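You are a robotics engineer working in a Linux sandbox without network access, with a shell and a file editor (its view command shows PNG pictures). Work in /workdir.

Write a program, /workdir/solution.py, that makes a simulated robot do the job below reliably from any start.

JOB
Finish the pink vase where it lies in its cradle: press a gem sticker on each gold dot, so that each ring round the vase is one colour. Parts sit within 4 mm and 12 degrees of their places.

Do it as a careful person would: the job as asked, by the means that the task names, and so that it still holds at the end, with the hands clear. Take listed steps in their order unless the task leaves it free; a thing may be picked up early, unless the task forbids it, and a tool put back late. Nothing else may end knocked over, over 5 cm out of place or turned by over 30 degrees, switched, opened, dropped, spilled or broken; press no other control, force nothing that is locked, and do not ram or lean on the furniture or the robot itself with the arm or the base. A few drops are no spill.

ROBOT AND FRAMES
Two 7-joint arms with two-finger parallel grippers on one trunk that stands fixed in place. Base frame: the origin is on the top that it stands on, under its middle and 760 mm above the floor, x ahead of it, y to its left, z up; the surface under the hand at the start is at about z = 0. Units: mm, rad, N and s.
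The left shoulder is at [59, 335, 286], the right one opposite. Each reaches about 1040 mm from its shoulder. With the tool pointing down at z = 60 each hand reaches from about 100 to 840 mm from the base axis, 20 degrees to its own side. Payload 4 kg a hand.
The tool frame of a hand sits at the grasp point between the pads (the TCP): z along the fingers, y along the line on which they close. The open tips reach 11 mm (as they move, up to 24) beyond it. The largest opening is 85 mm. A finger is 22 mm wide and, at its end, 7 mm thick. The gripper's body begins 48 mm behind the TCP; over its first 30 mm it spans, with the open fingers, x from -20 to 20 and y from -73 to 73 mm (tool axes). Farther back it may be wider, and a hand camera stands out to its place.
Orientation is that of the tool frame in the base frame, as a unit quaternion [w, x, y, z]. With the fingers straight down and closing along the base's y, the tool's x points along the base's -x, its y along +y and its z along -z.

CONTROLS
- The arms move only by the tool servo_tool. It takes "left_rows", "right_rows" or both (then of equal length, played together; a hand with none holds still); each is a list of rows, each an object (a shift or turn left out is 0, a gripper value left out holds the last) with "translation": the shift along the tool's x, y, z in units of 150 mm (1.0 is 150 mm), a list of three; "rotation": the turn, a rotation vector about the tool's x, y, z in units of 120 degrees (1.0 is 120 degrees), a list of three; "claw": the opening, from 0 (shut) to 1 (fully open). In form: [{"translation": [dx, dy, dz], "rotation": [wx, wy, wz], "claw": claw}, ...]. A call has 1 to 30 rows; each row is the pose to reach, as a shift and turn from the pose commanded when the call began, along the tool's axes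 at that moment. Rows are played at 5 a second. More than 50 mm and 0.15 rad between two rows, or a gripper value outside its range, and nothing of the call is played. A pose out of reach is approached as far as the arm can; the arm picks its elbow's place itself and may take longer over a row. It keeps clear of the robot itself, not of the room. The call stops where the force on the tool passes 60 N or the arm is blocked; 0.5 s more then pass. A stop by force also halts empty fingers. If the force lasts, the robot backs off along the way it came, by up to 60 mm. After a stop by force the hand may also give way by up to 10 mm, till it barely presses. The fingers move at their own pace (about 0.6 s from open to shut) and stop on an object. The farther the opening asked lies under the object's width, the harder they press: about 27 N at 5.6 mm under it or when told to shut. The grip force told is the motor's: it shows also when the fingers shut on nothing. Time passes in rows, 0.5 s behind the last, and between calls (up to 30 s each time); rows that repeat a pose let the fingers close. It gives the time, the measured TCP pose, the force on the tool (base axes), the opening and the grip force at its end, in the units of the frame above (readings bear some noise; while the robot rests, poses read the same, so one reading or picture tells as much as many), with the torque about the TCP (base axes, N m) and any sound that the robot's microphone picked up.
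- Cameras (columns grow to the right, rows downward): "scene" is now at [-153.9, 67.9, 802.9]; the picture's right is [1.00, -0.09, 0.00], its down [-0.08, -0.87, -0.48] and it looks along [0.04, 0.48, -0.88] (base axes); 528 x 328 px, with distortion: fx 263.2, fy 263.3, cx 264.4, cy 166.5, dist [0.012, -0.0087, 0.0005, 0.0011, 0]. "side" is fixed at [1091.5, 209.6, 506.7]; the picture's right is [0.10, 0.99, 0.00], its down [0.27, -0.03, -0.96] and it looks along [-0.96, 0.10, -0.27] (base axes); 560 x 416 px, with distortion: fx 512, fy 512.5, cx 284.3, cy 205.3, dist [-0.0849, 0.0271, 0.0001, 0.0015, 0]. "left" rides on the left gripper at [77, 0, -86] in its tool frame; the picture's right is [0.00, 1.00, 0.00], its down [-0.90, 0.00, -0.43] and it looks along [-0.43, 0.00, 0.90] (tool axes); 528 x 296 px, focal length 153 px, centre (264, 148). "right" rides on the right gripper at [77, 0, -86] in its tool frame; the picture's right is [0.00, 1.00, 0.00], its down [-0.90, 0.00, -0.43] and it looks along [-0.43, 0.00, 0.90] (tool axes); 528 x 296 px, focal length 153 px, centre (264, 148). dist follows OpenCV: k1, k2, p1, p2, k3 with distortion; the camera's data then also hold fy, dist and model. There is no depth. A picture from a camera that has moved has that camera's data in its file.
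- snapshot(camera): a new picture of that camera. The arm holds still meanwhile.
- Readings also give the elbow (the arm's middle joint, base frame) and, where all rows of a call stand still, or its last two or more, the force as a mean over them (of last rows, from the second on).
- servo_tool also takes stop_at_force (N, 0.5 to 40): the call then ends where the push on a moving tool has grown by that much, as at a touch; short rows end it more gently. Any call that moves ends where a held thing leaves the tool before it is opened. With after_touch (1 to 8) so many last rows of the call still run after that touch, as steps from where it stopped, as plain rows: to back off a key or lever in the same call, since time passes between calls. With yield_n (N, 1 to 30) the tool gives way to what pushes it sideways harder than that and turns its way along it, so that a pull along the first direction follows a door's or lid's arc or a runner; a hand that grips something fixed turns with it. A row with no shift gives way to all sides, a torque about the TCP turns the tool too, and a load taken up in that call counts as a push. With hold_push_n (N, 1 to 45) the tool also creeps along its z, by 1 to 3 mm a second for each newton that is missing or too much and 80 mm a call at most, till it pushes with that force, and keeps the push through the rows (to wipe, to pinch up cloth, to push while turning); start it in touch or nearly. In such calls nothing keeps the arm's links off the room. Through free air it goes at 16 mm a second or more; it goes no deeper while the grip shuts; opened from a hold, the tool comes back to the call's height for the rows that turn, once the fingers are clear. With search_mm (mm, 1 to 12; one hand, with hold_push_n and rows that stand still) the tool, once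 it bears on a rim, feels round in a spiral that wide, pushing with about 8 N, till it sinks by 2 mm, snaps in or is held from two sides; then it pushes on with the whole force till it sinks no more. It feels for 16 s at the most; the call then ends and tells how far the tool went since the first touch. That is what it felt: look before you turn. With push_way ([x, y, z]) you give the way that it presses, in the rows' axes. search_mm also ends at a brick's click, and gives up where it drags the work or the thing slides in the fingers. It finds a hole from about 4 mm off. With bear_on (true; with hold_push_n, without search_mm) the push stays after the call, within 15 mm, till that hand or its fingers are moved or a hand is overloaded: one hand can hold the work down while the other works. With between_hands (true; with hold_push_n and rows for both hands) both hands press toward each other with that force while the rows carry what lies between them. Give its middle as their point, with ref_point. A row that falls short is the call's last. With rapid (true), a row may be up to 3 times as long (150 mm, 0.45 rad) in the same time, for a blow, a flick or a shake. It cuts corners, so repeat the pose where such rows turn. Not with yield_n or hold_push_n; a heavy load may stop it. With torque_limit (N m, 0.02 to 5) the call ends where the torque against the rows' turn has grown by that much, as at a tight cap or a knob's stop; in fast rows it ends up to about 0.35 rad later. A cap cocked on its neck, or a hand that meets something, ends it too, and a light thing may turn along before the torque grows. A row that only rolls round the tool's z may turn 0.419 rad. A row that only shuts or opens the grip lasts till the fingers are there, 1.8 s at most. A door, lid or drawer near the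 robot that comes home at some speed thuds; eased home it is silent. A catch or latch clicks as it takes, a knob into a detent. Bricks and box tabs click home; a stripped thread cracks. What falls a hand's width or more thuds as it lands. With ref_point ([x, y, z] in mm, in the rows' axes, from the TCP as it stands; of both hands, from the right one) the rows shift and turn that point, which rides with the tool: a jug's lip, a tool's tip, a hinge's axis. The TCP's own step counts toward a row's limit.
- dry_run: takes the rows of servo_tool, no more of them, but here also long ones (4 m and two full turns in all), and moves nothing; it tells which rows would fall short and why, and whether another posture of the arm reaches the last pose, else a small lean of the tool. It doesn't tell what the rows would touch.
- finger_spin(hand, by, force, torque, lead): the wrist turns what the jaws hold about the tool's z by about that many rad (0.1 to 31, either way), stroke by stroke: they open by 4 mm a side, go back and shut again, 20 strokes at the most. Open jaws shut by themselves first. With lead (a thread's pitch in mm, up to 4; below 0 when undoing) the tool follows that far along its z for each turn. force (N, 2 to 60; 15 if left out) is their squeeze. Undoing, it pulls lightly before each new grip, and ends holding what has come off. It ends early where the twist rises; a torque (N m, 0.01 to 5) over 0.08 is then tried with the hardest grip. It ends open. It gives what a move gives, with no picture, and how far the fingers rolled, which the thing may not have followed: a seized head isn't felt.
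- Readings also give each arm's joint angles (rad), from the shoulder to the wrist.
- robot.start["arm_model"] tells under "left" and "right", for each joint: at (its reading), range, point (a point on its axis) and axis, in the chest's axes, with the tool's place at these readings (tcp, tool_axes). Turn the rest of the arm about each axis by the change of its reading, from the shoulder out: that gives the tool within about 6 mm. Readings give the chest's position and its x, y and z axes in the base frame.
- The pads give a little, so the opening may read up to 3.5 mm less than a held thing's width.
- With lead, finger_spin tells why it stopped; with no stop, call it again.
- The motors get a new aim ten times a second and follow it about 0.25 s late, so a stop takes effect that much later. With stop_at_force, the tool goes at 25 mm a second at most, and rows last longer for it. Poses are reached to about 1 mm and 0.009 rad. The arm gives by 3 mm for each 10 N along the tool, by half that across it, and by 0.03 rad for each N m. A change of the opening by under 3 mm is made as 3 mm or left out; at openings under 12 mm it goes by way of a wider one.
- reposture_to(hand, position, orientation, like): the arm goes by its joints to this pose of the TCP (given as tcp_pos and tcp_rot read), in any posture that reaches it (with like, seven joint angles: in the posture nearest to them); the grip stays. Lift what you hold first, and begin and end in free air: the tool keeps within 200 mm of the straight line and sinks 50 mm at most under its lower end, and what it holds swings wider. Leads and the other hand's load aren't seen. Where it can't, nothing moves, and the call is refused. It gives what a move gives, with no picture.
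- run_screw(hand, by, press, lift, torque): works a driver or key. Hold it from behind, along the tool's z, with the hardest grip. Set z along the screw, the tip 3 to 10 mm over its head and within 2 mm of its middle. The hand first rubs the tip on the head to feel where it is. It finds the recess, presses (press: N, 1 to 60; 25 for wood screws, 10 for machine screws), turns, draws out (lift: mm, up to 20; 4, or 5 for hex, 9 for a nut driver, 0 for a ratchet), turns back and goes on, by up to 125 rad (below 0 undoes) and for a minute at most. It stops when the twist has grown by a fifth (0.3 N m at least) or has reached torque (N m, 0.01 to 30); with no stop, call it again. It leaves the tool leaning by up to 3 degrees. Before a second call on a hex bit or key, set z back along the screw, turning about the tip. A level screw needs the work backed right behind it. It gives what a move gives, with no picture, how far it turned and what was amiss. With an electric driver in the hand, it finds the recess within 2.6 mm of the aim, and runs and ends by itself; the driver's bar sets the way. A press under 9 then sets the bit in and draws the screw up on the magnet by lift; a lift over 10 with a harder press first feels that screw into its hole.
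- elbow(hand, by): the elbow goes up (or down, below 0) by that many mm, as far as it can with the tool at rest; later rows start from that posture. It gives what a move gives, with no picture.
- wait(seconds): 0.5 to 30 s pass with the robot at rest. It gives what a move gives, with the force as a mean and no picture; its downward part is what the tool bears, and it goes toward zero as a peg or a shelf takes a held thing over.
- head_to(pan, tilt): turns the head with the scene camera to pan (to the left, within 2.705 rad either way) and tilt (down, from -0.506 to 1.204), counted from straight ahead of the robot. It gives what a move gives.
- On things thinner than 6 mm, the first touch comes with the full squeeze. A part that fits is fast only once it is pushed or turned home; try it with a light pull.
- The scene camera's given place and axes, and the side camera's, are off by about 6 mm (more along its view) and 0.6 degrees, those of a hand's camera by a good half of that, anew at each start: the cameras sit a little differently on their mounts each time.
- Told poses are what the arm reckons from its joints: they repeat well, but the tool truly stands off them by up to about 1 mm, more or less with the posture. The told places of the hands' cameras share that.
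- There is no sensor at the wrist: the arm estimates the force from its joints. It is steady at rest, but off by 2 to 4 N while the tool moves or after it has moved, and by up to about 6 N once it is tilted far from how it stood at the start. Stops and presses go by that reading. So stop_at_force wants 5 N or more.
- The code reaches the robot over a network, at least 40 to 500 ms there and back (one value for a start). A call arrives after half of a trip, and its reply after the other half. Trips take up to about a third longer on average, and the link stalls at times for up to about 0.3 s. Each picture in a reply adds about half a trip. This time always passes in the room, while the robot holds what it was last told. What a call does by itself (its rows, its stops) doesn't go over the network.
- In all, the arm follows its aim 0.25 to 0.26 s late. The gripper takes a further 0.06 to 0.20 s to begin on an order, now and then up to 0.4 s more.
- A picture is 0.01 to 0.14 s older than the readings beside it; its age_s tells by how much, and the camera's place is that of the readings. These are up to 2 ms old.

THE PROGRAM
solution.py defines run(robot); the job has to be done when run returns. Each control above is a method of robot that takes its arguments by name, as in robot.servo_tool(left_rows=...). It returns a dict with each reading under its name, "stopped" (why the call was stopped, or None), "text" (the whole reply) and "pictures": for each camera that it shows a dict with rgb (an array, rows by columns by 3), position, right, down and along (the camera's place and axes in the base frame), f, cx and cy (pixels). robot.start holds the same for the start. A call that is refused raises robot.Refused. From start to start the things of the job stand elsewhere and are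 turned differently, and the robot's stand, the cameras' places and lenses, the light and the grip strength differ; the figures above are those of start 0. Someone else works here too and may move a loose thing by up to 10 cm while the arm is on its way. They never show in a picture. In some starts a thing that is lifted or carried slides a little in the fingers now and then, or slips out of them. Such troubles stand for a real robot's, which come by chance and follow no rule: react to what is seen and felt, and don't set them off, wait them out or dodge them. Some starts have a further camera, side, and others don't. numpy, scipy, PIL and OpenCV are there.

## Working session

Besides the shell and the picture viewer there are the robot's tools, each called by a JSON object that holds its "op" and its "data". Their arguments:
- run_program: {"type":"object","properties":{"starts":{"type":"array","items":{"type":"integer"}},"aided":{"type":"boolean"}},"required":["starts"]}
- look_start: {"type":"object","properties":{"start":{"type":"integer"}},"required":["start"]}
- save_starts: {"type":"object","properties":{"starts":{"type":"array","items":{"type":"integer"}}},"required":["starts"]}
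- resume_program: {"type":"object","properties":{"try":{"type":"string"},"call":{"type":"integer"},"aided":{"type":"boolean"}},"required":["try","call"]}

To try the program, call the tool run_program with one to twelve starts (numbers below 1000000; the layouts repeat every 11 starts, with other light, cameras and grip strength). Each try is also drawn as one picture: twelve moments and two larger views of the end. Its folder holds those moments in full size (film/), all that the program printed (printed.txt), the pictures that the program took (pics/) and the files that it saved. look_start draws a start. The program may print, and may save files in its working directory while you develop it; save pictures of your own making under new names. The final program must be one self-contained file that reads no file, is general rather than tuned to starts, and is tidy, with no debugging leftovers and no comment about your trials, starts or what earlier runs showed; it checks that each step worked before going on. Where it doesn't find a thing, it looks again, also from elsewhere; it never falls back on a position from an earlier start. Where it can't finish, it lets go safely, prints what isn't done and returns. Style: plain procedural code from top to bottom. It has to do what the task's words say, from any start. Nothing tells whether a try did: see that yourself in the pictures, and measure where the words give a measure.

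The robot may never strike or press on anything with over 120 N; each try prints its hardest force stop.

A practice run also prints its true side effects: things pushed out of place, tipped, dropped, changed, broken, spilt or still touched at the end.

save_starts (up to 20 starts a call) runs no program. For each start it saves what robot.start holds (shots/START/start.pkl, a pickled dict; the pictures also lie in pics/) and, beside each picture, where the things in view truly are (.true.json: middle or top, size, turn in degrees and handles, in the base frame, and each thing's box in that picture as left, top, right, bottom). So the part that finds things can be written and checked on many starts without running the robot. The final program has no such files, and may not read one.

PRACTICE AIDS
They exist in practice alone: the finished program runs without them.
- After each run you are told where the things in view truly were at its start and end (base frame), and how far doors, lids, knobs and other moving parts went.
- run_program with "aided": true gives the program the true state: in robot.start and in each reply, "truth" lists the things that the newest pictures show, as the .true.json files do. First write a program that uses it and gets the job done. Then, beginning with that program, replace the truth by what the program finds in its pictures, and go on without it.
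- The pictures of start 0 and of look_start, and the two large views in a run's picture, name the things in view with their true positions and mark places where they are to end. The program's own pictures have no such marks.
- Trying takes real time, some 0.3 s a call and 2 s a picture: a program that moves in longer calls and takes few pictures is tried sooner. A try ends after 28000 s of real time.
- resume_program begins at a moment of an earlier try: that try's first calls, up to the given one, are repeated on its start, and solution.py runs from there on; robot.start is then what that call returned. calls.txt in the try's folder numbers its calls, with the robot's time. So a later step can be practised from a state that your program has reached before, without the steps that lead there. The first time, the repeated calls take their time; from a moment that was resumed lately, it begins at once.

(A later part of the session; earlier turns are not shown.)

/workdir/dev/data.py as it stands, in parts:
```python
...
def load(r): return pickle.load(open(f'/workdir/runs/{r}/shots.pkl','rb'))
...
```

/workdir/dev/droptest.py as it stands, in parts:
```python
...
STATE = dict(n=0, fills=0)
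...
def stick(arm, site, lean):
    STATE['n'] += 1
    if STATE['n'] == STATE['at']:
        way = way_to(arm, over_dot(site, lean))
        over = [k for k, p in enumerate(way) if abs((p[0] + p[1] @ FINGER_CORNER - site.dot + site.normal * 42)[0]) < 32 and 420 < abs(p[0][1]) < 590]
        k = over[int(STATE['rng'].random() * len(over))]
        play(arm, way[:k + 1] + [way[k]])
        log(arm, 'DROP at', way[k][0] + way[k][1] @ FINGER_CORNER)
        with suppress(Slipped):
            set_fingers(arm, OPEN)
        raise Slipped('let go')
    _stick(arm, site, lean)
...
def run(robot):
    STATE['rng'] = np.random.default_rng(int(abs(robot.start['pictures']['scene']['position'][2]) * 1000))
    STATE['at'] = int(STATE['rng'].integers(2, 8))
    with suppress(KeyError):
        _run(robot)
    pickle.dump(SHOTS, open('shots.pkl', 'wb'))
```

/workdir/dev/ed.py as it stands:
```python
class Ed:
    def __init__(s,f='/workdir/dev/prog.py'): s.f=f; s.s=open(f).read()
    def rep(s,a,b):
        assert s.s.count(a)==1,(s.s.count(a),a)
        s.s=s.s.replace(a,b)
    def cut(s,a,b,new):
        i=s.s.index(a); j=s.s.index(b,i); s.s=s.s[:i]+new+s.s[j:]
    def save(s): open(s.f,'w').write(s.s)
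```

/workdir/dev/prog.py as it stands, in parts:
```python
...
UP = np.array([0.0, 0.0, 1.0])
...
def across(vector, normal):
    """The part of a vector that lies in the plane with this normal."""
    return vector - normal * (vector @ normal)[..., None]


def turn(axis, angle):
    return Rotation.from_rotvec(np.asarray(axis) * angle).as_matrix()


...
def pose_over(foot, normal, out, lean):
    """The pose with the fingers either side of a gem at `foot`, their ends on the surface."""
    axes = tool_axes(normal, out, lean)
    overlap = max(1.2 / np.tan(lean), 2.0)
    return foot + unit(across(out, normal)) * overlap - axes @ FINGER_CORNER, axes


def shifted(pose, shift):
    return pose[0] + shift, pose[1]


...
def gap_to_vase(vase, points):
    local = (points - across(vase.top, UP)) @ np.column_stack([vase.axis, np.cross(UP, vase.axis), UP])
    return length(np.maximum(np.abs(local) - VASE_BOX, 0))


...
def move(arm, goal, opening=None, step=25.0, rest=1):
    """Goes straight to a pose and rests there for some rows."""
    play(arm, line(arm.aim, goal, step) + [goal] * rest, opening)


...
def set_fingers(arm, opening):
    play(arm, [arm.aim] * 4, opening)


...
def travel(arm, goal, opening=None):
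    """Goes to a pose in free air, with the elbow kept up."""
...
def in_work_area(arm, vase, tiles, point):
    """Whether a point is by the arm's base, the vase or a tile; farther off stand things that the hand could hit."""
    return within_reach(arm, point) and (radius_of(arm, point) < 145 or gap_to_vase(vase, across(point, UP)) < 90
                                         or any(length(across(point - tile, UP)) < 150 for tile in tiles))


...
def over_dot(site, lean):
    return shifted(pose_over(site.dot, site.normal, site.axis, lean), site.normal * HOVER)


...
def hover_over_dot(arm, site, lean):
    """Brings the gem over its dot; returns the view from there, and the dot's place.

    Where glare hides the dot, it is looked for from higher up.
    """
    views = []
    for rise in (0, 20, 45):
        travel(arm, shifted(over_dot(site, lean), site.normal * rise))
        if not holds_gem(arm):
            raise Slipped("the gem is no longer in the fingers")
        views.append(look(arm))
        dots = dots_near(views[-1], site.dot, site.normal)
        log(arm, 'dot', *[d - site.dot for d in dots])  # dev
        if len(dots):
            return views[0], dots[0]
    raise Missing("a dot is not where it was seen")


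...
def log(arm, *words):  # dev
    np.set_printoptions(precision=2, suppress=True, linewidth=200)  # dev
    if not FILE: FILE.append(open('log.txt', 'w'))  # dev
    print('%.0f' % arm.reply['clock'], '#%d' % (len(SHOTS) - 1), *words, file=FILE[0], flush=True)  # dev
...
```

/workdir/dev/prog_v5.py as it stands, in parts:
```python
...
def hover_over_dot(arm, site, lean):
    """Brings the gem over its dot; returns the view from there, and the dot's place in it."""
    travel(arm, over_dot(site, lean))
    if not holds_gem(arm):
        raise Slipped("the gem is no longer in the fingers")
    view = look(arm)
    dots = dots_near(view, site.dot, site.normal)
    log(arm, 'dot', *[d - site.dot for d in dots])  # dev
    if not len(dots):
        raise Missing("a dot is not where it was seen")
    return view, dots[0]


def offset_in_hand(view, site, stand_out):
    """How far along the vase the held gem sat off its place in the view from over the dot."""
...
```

```bash
cd /workdir/runs; for d in 036_*; do echo "== $d"; grep "DROP\|LOOSE\|TROUBLE\|stray\|thud\|gem .* 0\.  *\] \[" $d/log.txt | cut -c1-130; done; grep -A3 " dot$" 036_start146/log.txt | cut -c1-120
cd ../dev; python - <<'EOF'
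import pickle,glob
for d in sorted(glob.glob('../runs/036_*')):
    S=pickle.load(open(d+'/shots.pkl','rb')); T={}
    for s in S[-30:]:
        for t in s['truth'] or []:
            if t['name']=='gem sticker' and t['centre'][2]<12: T[tuple(t['centre'])]=t.get('tilt')
    print(d[8:],T)
EOF
```

```text
== 036_start146
435 #41 DROP at [115.56 532.98 134.78]
437 #41 TEXT ['heard: thud']
437 #41 TROUBLE let go
635 #70 LOOSE 4 SITES 5
875 #102 LOOSE 4 SITES 5
== 036_start153
377 #34 DROP at [ 55.42 531.73 135.22]
379 #34 TEXT ['heard: thud']
379 #34 TROUBLE let go
431 #45 gem [-69.98 539.48   0.  ] [-0.9  -0.44] 2.87 2.68
554 #60 gem [-69.43 539.63   0.  ] [-0.88 -0.47] 2.87 2.76
574 #63 LOOSE 5 SITES 6
633 #74 gem [-69.82 539.57   0.  ] [-0.9  -0.43] 2.87 2.65
752 #89 gem [-69.61 539.62   0.  ] [-0.89 -0.46] 2.85 2.72
773 #92 LOOSE 5 SITES 6
== 036_start154
379 #38 DROP at [112.75 555.01 140.2 ]
380 #38 TROUBLE let go
568 #67 gem [263.05 544.11   0.  ] [-0.84 -0.54] 2.63 2.15
568 #67 LOOSE 4 SITES 5
685 #87 LOOSE 5 SITES 5
== 036_start155
499 #41 DROP at [  43.66 -551.75  140.2 ]
500 #41 TEXT ['heard: thud']
500 #41 TROUBLE let go
710 #70 LOOSE 4 SITES 5
925 #99 LOOSE 4 SITES 5
== 036_start156
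386 #38 DROP at [ 55.38 531.58 134.9 ]
388 #38 TEXT ['heard: thud']
388 #38 TROUBLE let go
389 #38 TEXT ['heard: thud']
600 #70 LOOSE 4 SITES 5
809 #102 LOOSE 4 SITES 5
== 036_start157
248 #22 DROP at [108.97 507.08 140.36]
250 #22 TEXT ['heard: thud']
250 #22 TROUBLE let go
490 #54 LOOSE 8 SITES 9
734 #86 LOOSE 8 SITES 9
== 036_start158
499 #37 DROP at [  44.9  -531.73  140.72]
501 #37 TEXT ['heard: thud, thud']
501 #37 TROUBLE let go
503 #37 TEXT ['heard: thud']
681 #60 LOOSE 5 SITES 6
862 #83 LOOSE 5 SITES 6
== 036_start159
432 #38 DROP at [  46.66 -574.87  139.93]
434 #38 TEXT ['heard: thud']
434 #38 TROUBLE let go
578 #61 LOOSE 4 SITES 5
725 #84 LOOSE 4 SITES 5
== 036_start160
356 #34 DROP at [114.91 531.47 135.22]
357 #34 TROUBLE let go
518 #60 LOOSE 5 SITES 6
684 #86 LOOSE 5 SITES 6
== 036_start161
178 #18 DROP at [114.54 459.38 136.04]
180 #18 TROUBLE let go
358 #44 LOOSE 9 SITES 10
542 #70 LOOSE 9 SITES 10
== 036_start162
185 #18 TROUBLE the arm was stopped: stopped in row 28 (right hand): the held thing left the tool; the commanded pose is now the m
335 #41 LOOSE 9 SITES 10
501 #64 LOOSE 9 SITES 10
== 036_start163
374 #30 DROP at [  44.72 -508.26  135.69]
376 #30 TROUBLE let go
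537 #53 LOOSE 6 SITES 7
711 #76 LOOSE 6 SITES 7
281 #27 dot
283 #27 travel miss 0.2 [ 38. 507. 177.] [-1.6  0.3  0.5  2.2 -0.3  1.2  0.8]
283 #28 dot
286 #28 travel miss 0.5 [ 28. 507. 200.] [-1.6  0.3  0.5  2.1 -0.2  1.3  0.8]
286 #29 dot [-0.04  0.67 -0.02]
299 #29 push 7.0:7.1 -0.8 -0.3 -0.9 -0.4 -0.5 -0.2 2.0 1.9 6.6 -0.2:2.1
--
388 #37 dot
390 #37 travel miss 0.5 [ 38. 531. 177.] [-1.8  0.3  0.2  2.1 -0.3  1.2  0.7]
390 #38 dot [-0.15 -0.15 -0.06]
403 #38 push 7.0:7.4 0.7 -0.4 -0.5 -0.2 0.9 0.9 1.5 2.8 4.4 -0.2:1.6
036_start146 {(146.0, 530.0, 5.0): 180}
036_start153 {(-70.0, 540.0, 5.0): 0}
036_start154 {(263.0, 544.0, 6.0): 0}
036_start155 {(77.0, -558.0, 5.0): 180}
036_start156 {(-1723.0, 1202.0, -755.0): 0}
036_start157 {(788.0, 751.0, 10.0): 90}
036_start158 {(356.0, -311.0, -755.0): 180}
036_start159 {(494.0, -554.0, -755.0): 0}
036_start160 {(449.0, 543.0, 6.0): 0}
036_start161 {(457.0, 541.0, 6.0): 180}
036_start162 {(142.0, -275.0, 5.0): 180}
036_start163 {(75.0, -497.0, 5.0): 180}
```

```bash
cd /workdir/dev; python - <<'EOF'
from ed import Ed
e=Ed()
e.rep("gap_to_vase(vase, across(point, UP)) < 90","gap_to_vase(vase, across(point, UP)) < 110")
e.rep("for rise in (0, 20, 45):","for rise in (0, 25, 50, 75):")
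e.save()
e=Ed('/workdir/dev/droptest.py')
e.cut("        way = way_to","        with suppress(Slipped):","""        travel(arm, over_dot(site, lean))
        r = STATE['rng']
        n = turn(site.axis, r.uniform(-0.25, 0.15) * np.sign(np.cross(UP, site.normal) @ site.axis)) @ site.normal
        foot = site.dot + (n - site.normal) * 42 + site.axis * r.uniform(0, 14)
        h = r.uniform(2, 5)
        move(arm, shifted(pose_over(foot, n, site.axis, lean), n * h), step=8, rest=3)
        log(arm, 'DROP at', foot, h)
        with suppress(Slipped):
            set_fingers(arm, 24)
        set_fingers(arm, 32)
        move(arm, shifted(arm.aim, n * 25), step=3)
""")
e.rep("integers(2, 8)","integers(1, 7)")
e.save()
EOF
cat prog.py droptest.py > ../solution.py; cd ..; python -c "import solution"
```

```text
(no output)
```

{"op": "run_program", "data": {"starts": [164,165,166,167,168,169,170,173], "aided": true}}

```text
start 164: the program ran to its end; ended at 691 s after 368 calls; force stops 0; side effects: none; picture: runs/037_start164/film.png
truly, at the start (base frame, mm): gem sticker middle [-14.0, 719.0, 14.0], turned -99.0 degrees; gem sticker middle [112.0, 212.0, 14.0], turned -121.0 degrees; gem sticker middle [-6.0, 769.0, 14.0], turned -99.0 degrees; gem sticker middle [86.0, 170.0, 14.0], turned -121.0 degrees; gem sticker middle [79.0, 705.0, 14.0], turned -99.0 degrees; gem sticker middle [152.0, 188.0, 14.0], turned -121.0 degrees; gem sticker middle [87.0, 754.0, 14.0], turned -99.0 degrees; gem sticker middle [72.0, 237.0, 14.0], turned -121.0 degrees; gem sticker middle [46.0, 194.0, 14.0], turned -121.0 degrees; gem sticker middle [41.0, 761.0, 14.0], turned -99.0 degrees; gem sticker middle [33.0, 712.0, 14.0], turned -99.0 degrees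; table tripod middle [264.0, 84.0, 67.0], turned 8.0 degrees; tripod leg middle [336.0, 94.0, 26.0], turned to -0.0 degrees (shut 0.0, open 62.0); medium vase middle [429.0, 388.0, 96.0], turned -90.0 degrees; tripod leg middle [237.0, 18.0, 26.0], turned to -0.0 degrees (shut 0.0, open 62.0); tall vase middle [394.0, 297.0, 113.0], turned -90.0 degrees
truly, at the end (base frame, mm): gem sticker middle [104.0, 434.0, 108.0], turned -104.0 degrees; gem sticker middle [112.0, 212.0, 14.0], turned -121.0 degrees; gem sticker middle [103.0, 528.0, 108.0], turned 163.0 degrees; gem sticker middle [67.0, 505.0, 108.0], turned 50.0 degrees; gem sticker middle [79.0, 705.0, 14.0], turned -99.0 degrees; gem sticker middle [152.0, 188.0, 14.0], turned -121.0 degrees; gem sticker middle [87.0, 754.0, 14.0], turned -99.0 degrees; gem sticker middle [72.0, 237.0, 14.0], turned -121.0 degrees; gem sticker middle [103.0, 457.0, 108.0], turned 17.0 degrees; gem sticker middle [104.0, 481.0, 108.0], turned -104.0 degrees; gem sticker middle [104.0, 505.0, 108.0], turned -105.0 degrees; pink vase middle [85.0, 505.0, 60.0], turned -90.0 degrees; marbled cradle middle [85.0, 505.0, 22.0], turned -90.0 degrees; polishing cloth middle [278.0, 683.0, 1.0], its own corners [[171.0, 780.0, 1.0], [179.0, 582.0, 1.0], [378.0, 590.0, 1.0], [370.0, 787.0, 1.0]], 100% lying open; sticker tile middle [37.0, 737.0, 5.0], turned -99.0 degrees; medium vase middle [429.0, 388.0, 96.0], turned -90.0 degrees
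truly, parts that move: tripod leg turns from 0 (shut) to 62 (open) degrees: -0 at the start, -0 to -0 on the way, -0 at the end; tripod leg turns from 0 (shut) to 62 (open) degrees: -0 at the start, -0 to -0 on the way, -0 at the end; loaded glue stick slides from 0 (shut) to 95 (open) mm: 0 at the start, 0 to 0 on the way, 0 at the end; tripod leg turns from 0 (shut) to 62 (open) degrees: -0 at the start, -0 to -0 on the way, -0 at the end; tripod leg turns from 0 (shut) to 62 (open) degrees: -0 at the start, -0 to -0 on the way, -0 at the end
Looking again: let go.

start 165: the program ran to its end; ended at 576 s after 253 calls; force stops 0; side effects: none; picture: runs/037_start165/film.png
truly, at the start (base frame, mm): gem sticker middle [5.0, 717.0, 14.0], turned -98.0 degrees; gem sticker middle [54.0, 210.0, 14.0], turned -65.0 degrees; gem sticker middle [12.0, 766.0, 14.0], turned -98.0 degrees; gem sticker middle [75.0, 164.0, 14.0], turned -65.0 degrees; gem sticker middle [98.0, 704.0, 14.0], turned -98.0 degrees; gem sticker middle [97.0, 229.0, 14.0], turned -65.0 degrees; gem sticker middle [105.0, 754.0, 14.0], turned -98.0 degrees; gem sticker middle [11.0, 190.0, 14.0], turned -65.0 degrees; gem sticker middle [32.0, 144.0, 14.0], turned -65.0 degrees; gem sticker middle [58.0, 760.0, 14.0], turned -98.0 degrees; gem sticker middle [52.0, 710.0, 14.0], turned -98.0 degrees; table tripod middle [264.0, 84.0, 67.0], turned 8.0 degrees; tripod leg middle [336.0, 94.0, 26.0], turned to -0.0 degrees (shut 0.0, open 62.0); tripod leg middle [237.0, 18.0, 26.0], turned to -0.0 degrees (shut 0.0, open 62.0); tall vase middle [394.0, 297.0, 113.0], turned -90.0 degrees; tripod leg middle [221.0, 141.0, 26.0], turned to -0.0 degrees (shut 0.0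, open 62.0)
truly, at the end (base frame, mm): gem sticker middle [209.0, 416.0, 5.0], turned -137.0 degrees; gem sticker middle [54.0, 210.0, 14.0], turned -65.0 degrees; gem sticker middle [10.0, 766.0, 14.0], turned -98.0 degrees; gem sticker middle [75.0, 164.0, 14.0], turned -65.0 degrees; gem sticker middle [96.0, 704.0, 14.0], turned -98.0 degrees; gem sticker middle [97.0, 229.0, 14.0], turned -65.0 degrees; gem sticker middle [103.0, 753.0, 14.0], turned -98.0 degrees; gem sticker middle [11.0, 190.0, 14.0], turned -65.0 degrees; gem sticker middle [32.0, 144.0, 14.0], turned -65.0 degrees; gem sticker middle [57.0, 760.0, 14.0], turned -98.0 degrees; gem sticker middle [50.0, 710.0, 14.0], turned -98.0 degrees; pink vase middle [85.0, 505.0, 60.0], turned -90.0 degrees; marbled cradle middle [85.0, 505.0, 22.0], turned -90.0 degrees; medium vase middle [429.0, 388.0, 96.0], turned -90.0 degrees; polishing cloth middle [278.0, 683.0, 1.0], its own corners [[171.0, 780.0, 1.0], [179.0, 582.0, 1.0], [378.0, 590.0, 1.0], [370.0, 787.0, 1.0]], 100% lying open; tall vase middle [394.0, 297.0, 113.0], turned -90.0 degrees
truly, parts that move: tripod leg turns from 0 (shut) to 62 (open) degrees: -0 at the start, -0 to -0 on the way, -0 at the end; tripod leg turns from 0 (shut) to 62 (open) degrees: -0 at the start, -0 to -0 on the way, -0 at the end; tripod leg turns from 0 (shut) to 62 (open) degrees: -0 at the start, -0 to -0 on the way, -0 at the end; tripod leg turns from 0 (shut) to 62 (open) degrees: -0 at the start, -0 to -0 on the way, -0 at the end; outlet switch turns from -12 (shut) to 12 (open) degrees: 12 at the start, 12 to 12 on the way, 12 at the end
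Looking again: let go.

start 166: the program ran to its end; ended at 498 s after 255 calls; force stops 0; side effects: none; picture: runs/037_start166/film.png
truly, at the start (base frame, mm): gem sticker middle [134.0, -706.0, 14.0], turned 85.0 degrees; gem sticker middle [62.0, -189.0, 14.0], turned 124.0 degrees; gem sticker middle [130.0, -756.0, 14.0], turned 85.0 degrees; gem sticker middle [34.0, -147.0, 14.0], turned 124.0 degrees; gem sticker middle [40.0, -698.0, 14.0], turned 85.0 degrees; gem sticker middle [22.0, -215.0, 14.0], turned 124.0 degrees; gem sticker middle [36.0, -748.0, 14.0], turned 85.0 degrees; gem sticker middle [101.0, -163.0, 14.0], turned 124.0 degrees; gem sticker middle [73.0, -121.0, 14.0], turned 124.0 degrees; gem sticker middle [83.0, -752.0, 14.0], turned 85.0 degrees; gem sticker middle [87.0, -702.0, 14.0], turned 85.0 degrees
truly, at the end (base frame, mm): gem sticker middle [-3.0, -435.0, 108.0], turned 76.0 degrees; gem sticker middle [-3.0, -458.0, 108.0], turned -23.0 degrees; gem sticker middle [129.0, -756.0, 14.0], turned 85.0 degrees; gem sticker middle [33.0, -510.0, 108.0], turned -5.0 degrees; gem sticker middle [-3.0, -482.0, 108.0], turned 86.0 degrees; gem sticker middle [23.0, -215.0, 14.0], turned 124.0 degrees; gem sticker middle [36.0, -748.0, 14.0], turned 85.0 degrees; gem sticker middle [101.0, -163.0, 14.0], turned 124.0 degrees; gem sticker middle [73.0, -121.0, 14.0], turned 124.0 degrees; gem sticker middle [83.0, -752.0, 14.0], turned 85.0 degrees; gem sticker middle [-3.0, -506.0, 108.0], turned 76.0 degrees; sticker tile middle [48.0, -168.0, 5.0], turned 124.0 degrees; tripod leg middle [-121.0, -141.0, 26.0], turned to -0.0 degrees (shut 0.0, open 62.0); table tripod middle [-164.0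, -84.0, 67.0], turned -172.0 degrees; tripod leg middle [-137.0, -18.0, 26.0], turned to -0.0 degrees (shut 0.0, open 62.0); tripod leg middle [-236.0, -94.0, 26.0], turned to -0.0 degrees (shut 0.0, open 62.0)
truly, parts that move: tripod leg turns from 0 (shut) to 62 (open) degrees: -0 at the start, -0 to -0 on the way, -0 at the end; tripod leg turns from 0 (shut) to 62 (open) degrees: -0 at the start, -0 to -0 on the way, -0 at the end; tripod leg turns from 0 (shut) to 62 (open) degrees: -0 at the start, -0 to -0 on the way, -0 at the end; tripod leg turns from 0 (shut) to 62 (open) degrees: -0 at the start, -0 to -0 on the way, -0 at the end
Looking again: let go.

start 167: the program ran to its end; ended at 408 s after 244 calls; force stops 0; side effects: none; picture: runs/037_start167/film.png
truly, at the start (base frame, mm): gem sticker middle [-9.0, 710.0, 14.0], turned -88.0 degrees; gem sticker middle [79.0, 197.0, 14.0], turned -85.0 degrees; gem sticker middle [-11.0, 760.0, 14.0], turned -88.0 degrees; gem sticker middle [83.0, 147.0, 14.0], turned -85.0 degrees; gem sticker middle [85.0, 714.0, 14.0], turned -88.0 degrees; gem sticker middle [125.0, 201.0, 14.0], turned -85.0 degrees; gem sticker middle [83.0, 763.0, 14.0], turned -88.0 degrees; gem sticker middle [32.0, 193.0, 14.0], turned -85.0 degrees; gem sticker middle [36.0, 144.0, 14.0], turned -85.0 degrees; gem sticker middle [36.0, 762.0, 14.0], turned -88.0 degrees; gem sticker middle [38.0, 712.0, 14.0], turned -88.0 degrees; table tripod middle [264.0, 84.0, 67.0], turned 8.0 degrees; tripod leg middle [336.0, 94.0, 26.0], turned to -0.0 degrees (shut 0.0, open 62.0); medium vase middle [429.0, 388.0, 96.0], turned -90.0 degrees; tripod leg middle [237.0, 18.0, 26.0], turned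 to -0.0 degrees (shut 0.0, open 62.0); tall vase middle [394.0, 297.0, 113.0], turned -90.0 degrees
truly, at the end (base frame, mm): gem sticker middle [-10.0, 710.0, 14.0], turned -88.0 degrees; gem sticker middle [103.0, 457.0, 108.0], turned 76.0 degrees; gem sticker middle [103.0, 481.0, 108.0], turned -103.0 degrees; gem sticker middle [66.0, 510.0, 107.0], turned 59.0 degrees; gem sticker middle [84.0, 713.0, 14.0], turned -88.0 degrees; gem sticker middle [125.0, 201.0, 14.0], turned -85.0 degrees; gem sticker middle [82.0, 763.0, 14.0], turned -88.0 degrees; gem sticker middle [103.0, 434.0, 108.0], turned 149.0 degrees; gem sticker middle [36.0, 143.0, 14.0], turned -85.0 degrees; gem sticker middle [35.0, 762.0, 14.0], turned -88.0 degrees; gem sticker middle [103.0, 504.0, 108.0], turned -91.0 degrees; sticker tile middle [80.0, 172.0, 5.0], turned -85.0 degrees; tripod leg middle [221.0, 141.0, 26.0], turned to -0.0 degrees (shut 0.0, open 62.0); table tripod middle [264.0, 84.0, 67.0], turned 8.0 degrees; tripod leg middle [237.0, 18.0, 26.0], turned to -0.0 degrees (shut 0.0, open 62.0); tripod leg middle [336.0, 94.0, 26.0], turned to -0.0 degrees (shut 0.0, open 62.0)
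truly, parts that move: tripod leg turns from 0 (shut) to 62 (open) degrees: -0 at the start, -0 to -0 on the way, -0 at the end; tripod leg turns from 0 (shut) to 62 (open) degrees: -0 at the start, -0 to -0 on the way, -0 at the end; loaded glue stick slides from 0 (shut) to 95 (open) mm: 0 at the start, 0 to 0 on the way, 0 at the end; wire stand turns from 0 (shut) to 100 (open) degrees: -0 at the start, -0 to -0 on the way, -0 at the end; tripod leg turns from 0 (shut) to 62 (open) degrees: -0 at the start, -0 to -0 on the way, -0 at the end; tripod leg turns from 0 (shut) to 62 (open) degrees: -0 at the start, -0 to -0 on the way, -0 at the end
Looking again: let go.

start 168: the program ran to its end; ended at 216 s after 107 calls; force stops 0; side effects: none; picture: runs/037_start168/film.png
truly, at the start (base frame, mm): gem sticker middle [33.0, 725.0, 14.0], turned -99.0 degrees; gem sticker middle [48.0, 189.0, 14.0], turned -53.0 degrees; gem sticker middle [41.0, 774.0, 14.0], turned -99.0 degrees; gem sticker middle [78.0, 149.0, 14.0], turned -53.0 degrees; gem sticker middle [126.0, 710.0, 14.0], turned -99.0 degrees; gem sticker middle [85.0, 217.0, 14.0], turned -53.0 degrees; gem sticker middle [134.0, 759.0, 14.0], turned -99.0 degrees; gem sticker middle [10.0, 160.0, 14.0], turned -53.0 degrees; gem sticker middle [40.0, 120.0, 14.0], turned -53.0 degrees; gem sticker middle [88.0, 767.0, 14.0], turned -99.0 degrees; gem sticker middle [80.0, 717.0, 14.0], turned -99.0 degrees; table tripod middle [264.0, 84.0, 67.0], turned 8.0 degrees; tripod leg middle [336.0, 94.0, 26.0], turned to -0.0 degrees (shut 0.0, open 62.0); tripod leg middle [237.0, 18.0, 26.0], turned to -0.0 degrees (shut 0.0, open 62.0); tall vase middle [394.0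, 297.0, 113.0], turned -90.0 degrees; tripod leg middle [221.0, 141.0, 26.0], turned to -0.0 degrees (shut 0.0, open 62.0)
truly, at the end (base frame, mm): gem sticker middle [33.0, 725.0, 14.0], turned -99.0 degrees; gem sticker middle [48.0, 189.0, 14.0], turned -53.0 degrees; gem sticker middle [41.0, 774.0, 14.0], turned -99.0 degrees; gem sticker middle [78.0, 149.0, 14.0], turned -53.0 degrees; gem sticker middle [126.0, 710.0, 14.0], turned -99.0 degrees; gem sticker middle [85.0, 217.0, 14.0], turned -53.0 degrees; gem sticker middle [104.0, 443.0, 108.0], turned -89.0 degrees; gem sticker middle [10.0, 160.0, 14.0], turned -53.0 degrees; gem sticker middle [40.0, 120.0, 14.0], turned -53.0 degrees; gem sticker middle [88.0, 767.0, 14.0], turned -99.0 degrees; gem sticker middle [80.0, 717.0, 14.0], turned -99.0 degrees; sticker tile middle [63.0, 169.0, 5.0], turned -53.0 degrees; tripod leg middle [221.0, 141.0, 26.0], turned to -0.0 degrees (shut 0.0, open 62.0); table tripod middle [264.0, 84.0, 67.0], turned 8.0 degrees; tripod leg middle [237.0, 18.0, 26.0], turned to -0.0 degrees (shut 0.0, open 62.0); tripod leg middle [336.0, 94.0, 26.0], turned to -0.0 degrees (shut 0.0, open 62.0)
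truly, parts that move: tripod leg turns from 0 (shut) to 62 (open) degrees: -0 at the start, -0 to -0 on the way, -0 at the end; tripod leg turns from 0 (shut) to 62 (open) degrees: -0 at the start, -0 to -0 on the way, -0 at the end; tripod leg turns from 0 (shut) to 62 (open) degrees: -0 at the start, -0 to -0 on the way, -0 at the end; tripod leg turns from 0 (shut) to 62 (open) degrees: -0 at the start, -0 to -0 on the way, -0 at the end
Looking again: let go.

start 169: the program ran to its end; ended at 635 s after 350 calls; force stops 0; side effects: none; picture: runs/037_start169/film.png
truly, at the start (base frame, mm): gem sticker middle [148.0, -706.0, 14.0], turned 86.0 degrees; gem sticker middle [64.0, -212.0, 14.0], turned 96.0 degrees; gem sticker middle [144.0, -755.0, 14.0], turned 86.0 degrees; gem sticker middle [59.0, -163.0, 14.0], turned 96.0 degrees; gem sticker middle [54.0, -699.0, 14.0], turned 86.0 degrees; gem sticker middle [17.0, -217.0, 14.0], turned 96.0 degrees; gem sticker middle [50.0, -748.0, 14.0], turned 86.0 degrees; gem sticker middle [111.0, -207.0, 14.0], turned 96.0 degrees; gem sticker middle [106.0, -158.0, 14.0], turned 96.0 degrees; gem sticker middle [97.0, -752.0, 14.0], turned 86.0 degrees; gem sticker middle [101.0, -702.0, 14.0], turned 86.0 degrees
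truly, at the end (base frame, mm): gem sticker middle [148.0, -706.0, 14.0], turned 86.0 degrees; gem sticker middle [64.0, -212.0, 14.0], turned 96.0 degrees; gem sticker middle [-3.0, -481.0, 108.0], turned 76.0 degrees; gem sticker middle [33.0, -504.0, 108.0], turned -47.0 degrees; gem sticker middle [54.0, -699.0, 14.0], turned 86.0 degrees; gem sticker middle [-3.0, -457.0, 108.0], turned -133.0 degrees; gem sticker middle [-3.0, -435.0, 108.0], turned 83.0 degrees; gem sticker middle [111.0, -207.0, 14.0], turned 96.0 degrees; gem sticker middle [105.0, -157.0, 14.0], turned 96.0 degrees; gem sticker middle [34.0, -527.0, 108.0], turned -17.0 degrees; gem sticker middle [-3.0, -506.0, 108.0], turned 76.0 degrees; pink vase middle [15.0, -505.0, 60.0], turned 90.0 degrees; marbled cradle middle [15.0, -505.0, 22.0], turned 90.0 degrees; sticker tile middle [99.0, -727.0, 5.0], turned 86.0 degrees; polishing cloth middle [-177.0, -683.0, 1.0], its own corners [[-71.0, -780.0, 1.0], [-79.0, -583.0, 1.0], [-277.0, -590.0, 1.0], [-269.0, -787.0, 1.0]], 100% lying open; sticker tile middle [61.0, -187.0, 5.0], turned 96.0 degrees
truly, parts that move: tripod leg turns from 0 (shut) to 62 (open) degrees: -0 at the start, -0 to -0 on the way, -0 at the end; tripod leg turns from 0 (shut) to 62 (open) degrees: -0 at the start, -0 to -0 on the way, -0 at the end; tripod leg turns from 0 (shut) to 62 (open) degrees: -0 at the start, -0 to -0 on the way, -0 at the end; tripod leg turns from 0 (shut) to 62 (open) degrees: -0 at the start, -0 to -0 on the way, -0 at the end
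Looking again: let go.

start 170: the program ran to its end; ended at 742 s after 429 calls; force stops 0; side effects: none; picture: runs/037_start170/film.png
truly, at the start (base frame, mm): gem sticker middle [147.0, -720.0, 14.0], turned 90.0 degrees; gem sticker middle [37.0, -212.0, 14.0], turned 69.0 degrees; gem sticker middle [147.0, -770.0, 14.0], turned 90.0 degrees; gem sticker middle [55.0, -166.0, 14.0], turned 69.0 degrees; gem sticker middle [53.0, -719.0, 14.0], turned 90.0 degrees; gem sticker middle [-7.0, -196.0, 14.0], turned 69.0 degrees; gem sticker middle [53.0, -769.0, 14.0], turned 90.0 degrees; gem sticker middle [81.0, -229.0, 14.0], turned 69.0 degrees; gem sticker middle [99.0, -182.0, 14.0], turned 69.0 degrees; gem sticker middle [100.0, -769.0, 14.0], turned 90.0 degrees; gem sticker middle [100.0, -719.0, 14.0], turned 90.0 degrees
truly, at the end (base frame, mm): gem sticker middle [147.0, -720.0, 14.0], turned 90.0 degrees; gem sticker middle [-4.0, -455.0, 107.0], turned -71.0 degrees; gem sticker middle [33.0, -527.0, 108.0], turned -30.0 degrees; gem sticker middle [34.0, -504.0, 108.0], turned -76.0 degrees; gem sticker middle [53.0, -719.0, 14.0], turned 90.0 degrees; gem sticker middle [-6.0, -196.0, 14.0], turned 69.0 degrees; gem sticker middle [-3.0, -433.0, 108.0], turned 92.0 degrees; gem sticker middle [82.0, -229.0, 14.0], turned 69.0 degrees; gem sticker middle [100.0, -183.0, 14.0], turned 69.0 degrees; gem sticker middle [-3.0, -481.0, 108.0], turned 79.0 degrees; gem sticker middle [-3.0, -505.0, 108.0], turned 80.0 degrees; pink vase middle [15.0, -505.0, 60.0], turned 90.0 degrees; marbled cradle middle [15.0, -505.0, 22.0], turned 90.0 degrees; sticker tile middle [99.0, -744.0, 5.0], turned 90.0 degrees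; polishing cloth middle [-178.0, -683.0, 1.0], its own corners [[-71.0, -780.0, 1.0], [-79.0, -583.0, 1.0], [-278.0, -590.0, 1.0], [-270.0, -787.0, 1.0]], 100% lying open; sticker tile middle [47.0, -189.0, 5.0], turned 69.0 degrees
truly, parts that move: tripod leg turns from 0 (shut) to 62 (open) degrees: -0 at the start, -0 to -0 on the way, -0 at the end; tripod leg turns from 0 (shut) to 62 (open) degrees: -0 at the start, -0 to -0 on the way, -0 at the end; tripod leg turns from 0 (shut) to 62 (open) degrees: -0 at the start, -0 to -0 on the way, -0 at the end; tripod leg turns from 0 (shut) to 62 (open) degrees: -0 at the start, -0 to -0 on the way, -0 at the end
Looking again: let go.

start 173: the program ran to its end; ended at 410 s after 210 calls; force stops 0; side effects: none; picture: runs/037_start173/film.png
truly, at the start (base frame, mm): gem sticker middle [101.0, -705.0, 14.0], turned 89.0 degrees; gem sticker middle [55.0, -197.0, 14.0], turned 71.0 degrees; gem sticker middle [100.0, -755.0, 14.0], turned 89.0 degrees; gem sticker middle [71.0, -150.0, 14.0], turned 71.0 degrees; gem sticker middle [7.0, -703.0, 14.0], turned 89.0 degrees; gem sticker middle [10.0, -181.0, 14.0], turned 71.0 degrees; gem sticker middle [6.0, -753.0, 14.0], turned 89.0 degrees; gem sticker middle [99.0, -212.0, 14.0], turned 71.0 degrees; gem sticker middle [115.0, -165.0, 14.0], turned 71.0 degrees; gem sticker middle [53.0, -754.0, 14.0], turned 89.0 degrees; gem sticker middle [54.0, -704.0, 14.0], turned 89.0 degrees
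truly, at the end (base frame, mm): gem sticker middle [101.0, -705.0, 14.0], turned 89.0 degrees; gem sticker middle [-3.0, -460.0, 108.0], turned -76.0 degrees; gem sticker middle [-292.0, -441.0, 6.0], turned 99.0 degrees; gem sticker middle [71.0, -150.0, 14.0], turned 71.0 degrees; gem sticker middle [7.0, -703.0, 14.0], turned 89.0 degrees; gem sticker middle [10.0, -181.0, 14.0], turned 71.0 degrees; gem sticker middle [-2.0, -434.0, 108.0], turned 103.0 degrees; gem sticker middle [99.0, -212.0, 14.0], turned 71.0 degrees; gem sticker middle [115.0, -165.0, 14.0], turned 71.0 degrees; gem sticker middle [53.0, -754.0, 14.0], turned 89.0 degrees; gem sticker middle [54.0, -704.0, 14.0], turned 89.0 degrees; pink vase middle [15.0, -505.0, 60.0], turned 90.0 degrees; marbled cradle middle [15.0, -505.0, 22.0], turned 90.0 degrees; sticker tile middle [54.0, -729.0, 5.0], turned 89.0 degrees; sticker tile middle [63.0, -173.0, 5.0], turned 71.0 degrees; polishing cloth middle [-178.0, -683.0, 1.0], its own corners [[-71.0, -780.0, 1.0], [-79.0, -583.0, 1.0], [-278.0, -590.0, 1.0], [-270.0, -787.0, 1.0]], 100% lying open
truly, parts that move: tripod leg turns from 0 (shut) to 62 (open) degrees: -0 at the start, -0 to -0 on the way, -0 at the end; tripod leg turns from 0 (shut) to 62 (open) degrees: -0 at the start, -0 to -0 on the way, -0 at the end; tripod leg turns from 0 (shut) to 62 (open) degrees: -0 at the start, -0 to -0 on the way, -0 at the end; tripod leg turns from 0 (shut) to 62 (open) degrees: -0 at the start, -0 to -0 on the way, -0 at the end
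Looking again: let go.
```

```bash
cd /workdir; ls runs | tail -12; grep "DROP\|LOOSE\|TROUBLE\|stray" runs/037_*/log.txt | cut -c1-220
```

```text
036_start160
036_start161
036_start162
036_start163
037_start164
037_start165
037_start166
037_start167
037_start168
037_start169
037_start170
037_start173
runs/037_start164/log.txt:410 #34 DROP at [105.88 532.31 100.74] 3.166666971480131
runs/037_start164/log.txt:418 #34 TROUBLE let go
runs/037_start164/log.txt:626 #63 stray [113.05 530.87  95.87] [0.65 0.   0.76] 2.59 [-0.76 -0.    0.65] 26.0
runs/037_start164/log.txt:691 #67 LOOSE 5 SITES 5
runs/037_start165/log.txt:130 #15 DROP at [ 96.44 434.37 107.42] 2.1236063457865804
runs/037_start165/log.txt:138 #15 TROUBLE let go
runs/037_start165/log.txt:342 #47 LOOSE 10 SITES 11
runs/037_start165/log.txt:576 #79 LOOSE 10 SITES 11
runs/037_start166/log.txt:382 #30 DROP at [  28.05 -510.62  104.11] 4.223839891122256
runs/037_start166/log.txt:390 #30 TROUBLE let go
runs/037_start166/log.txt:498 #47 LOOSE 6 SITES 6
runs/037_start167/log.txt:308 #30 DROP at [ 71.15 510.19 104.19] 4.155388324868957
runs/037_start167/log.txt:316 #30 TROUBLE let go
runs/037_start167/log.txt:408 #47 LOOSE 6 SITES 6
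runs/037_start168/log.txt:117 #14 DROP at [ 99.55 441.82 103.86] 4.639373624438539
runs/037_start168/log.txt:124 #14 TROUBLE let go
runs/037_start168/log.txt:215 #31 LOOSE 10 SITES 10
runs/037_start169/log.txt:404 #34 DROP at [  -2.09 -532.65  102.48] 4.498129612282798
runs/037_start169/log.txt:411 #34 TROUBLE let go
runs/037_start169/log.txt:566 #57 stray [ -13.12 -531.98   95.64] [-0.67  0.    0.75] 2.62 [ 0.75 -0.    0.67] 29.999999999999996
runs/037_start169/log.txt:635 #61 LOOSE 5 SITES 5
runs/037_start170/log.txt:471 #43 DROP at [   3.69 -532.62  105.54] 4.703257583730483
runs/037_start170/log.txt:479 #43 TROUBLE let go
runs/037_start170/log.txt:678 #69 stray [ -16.01 -539.08   93.69] [-0.73  0.01  0.69] 2.71 [ 0.69 -0.01  0.73] 38.0
runs/037_start170/log.txt:742 #73 LOOSE 5 SITES 5
runs/037_start173/log.txt:236 #22 DROP at [   6.36 -487.68  106.36] 2.412074925709361
runs/037_start173/log.txt:243 #22 TROUBLE let go
runs/037_start173/log.txt:410 #48 LOOSE 9 SITES 9
```

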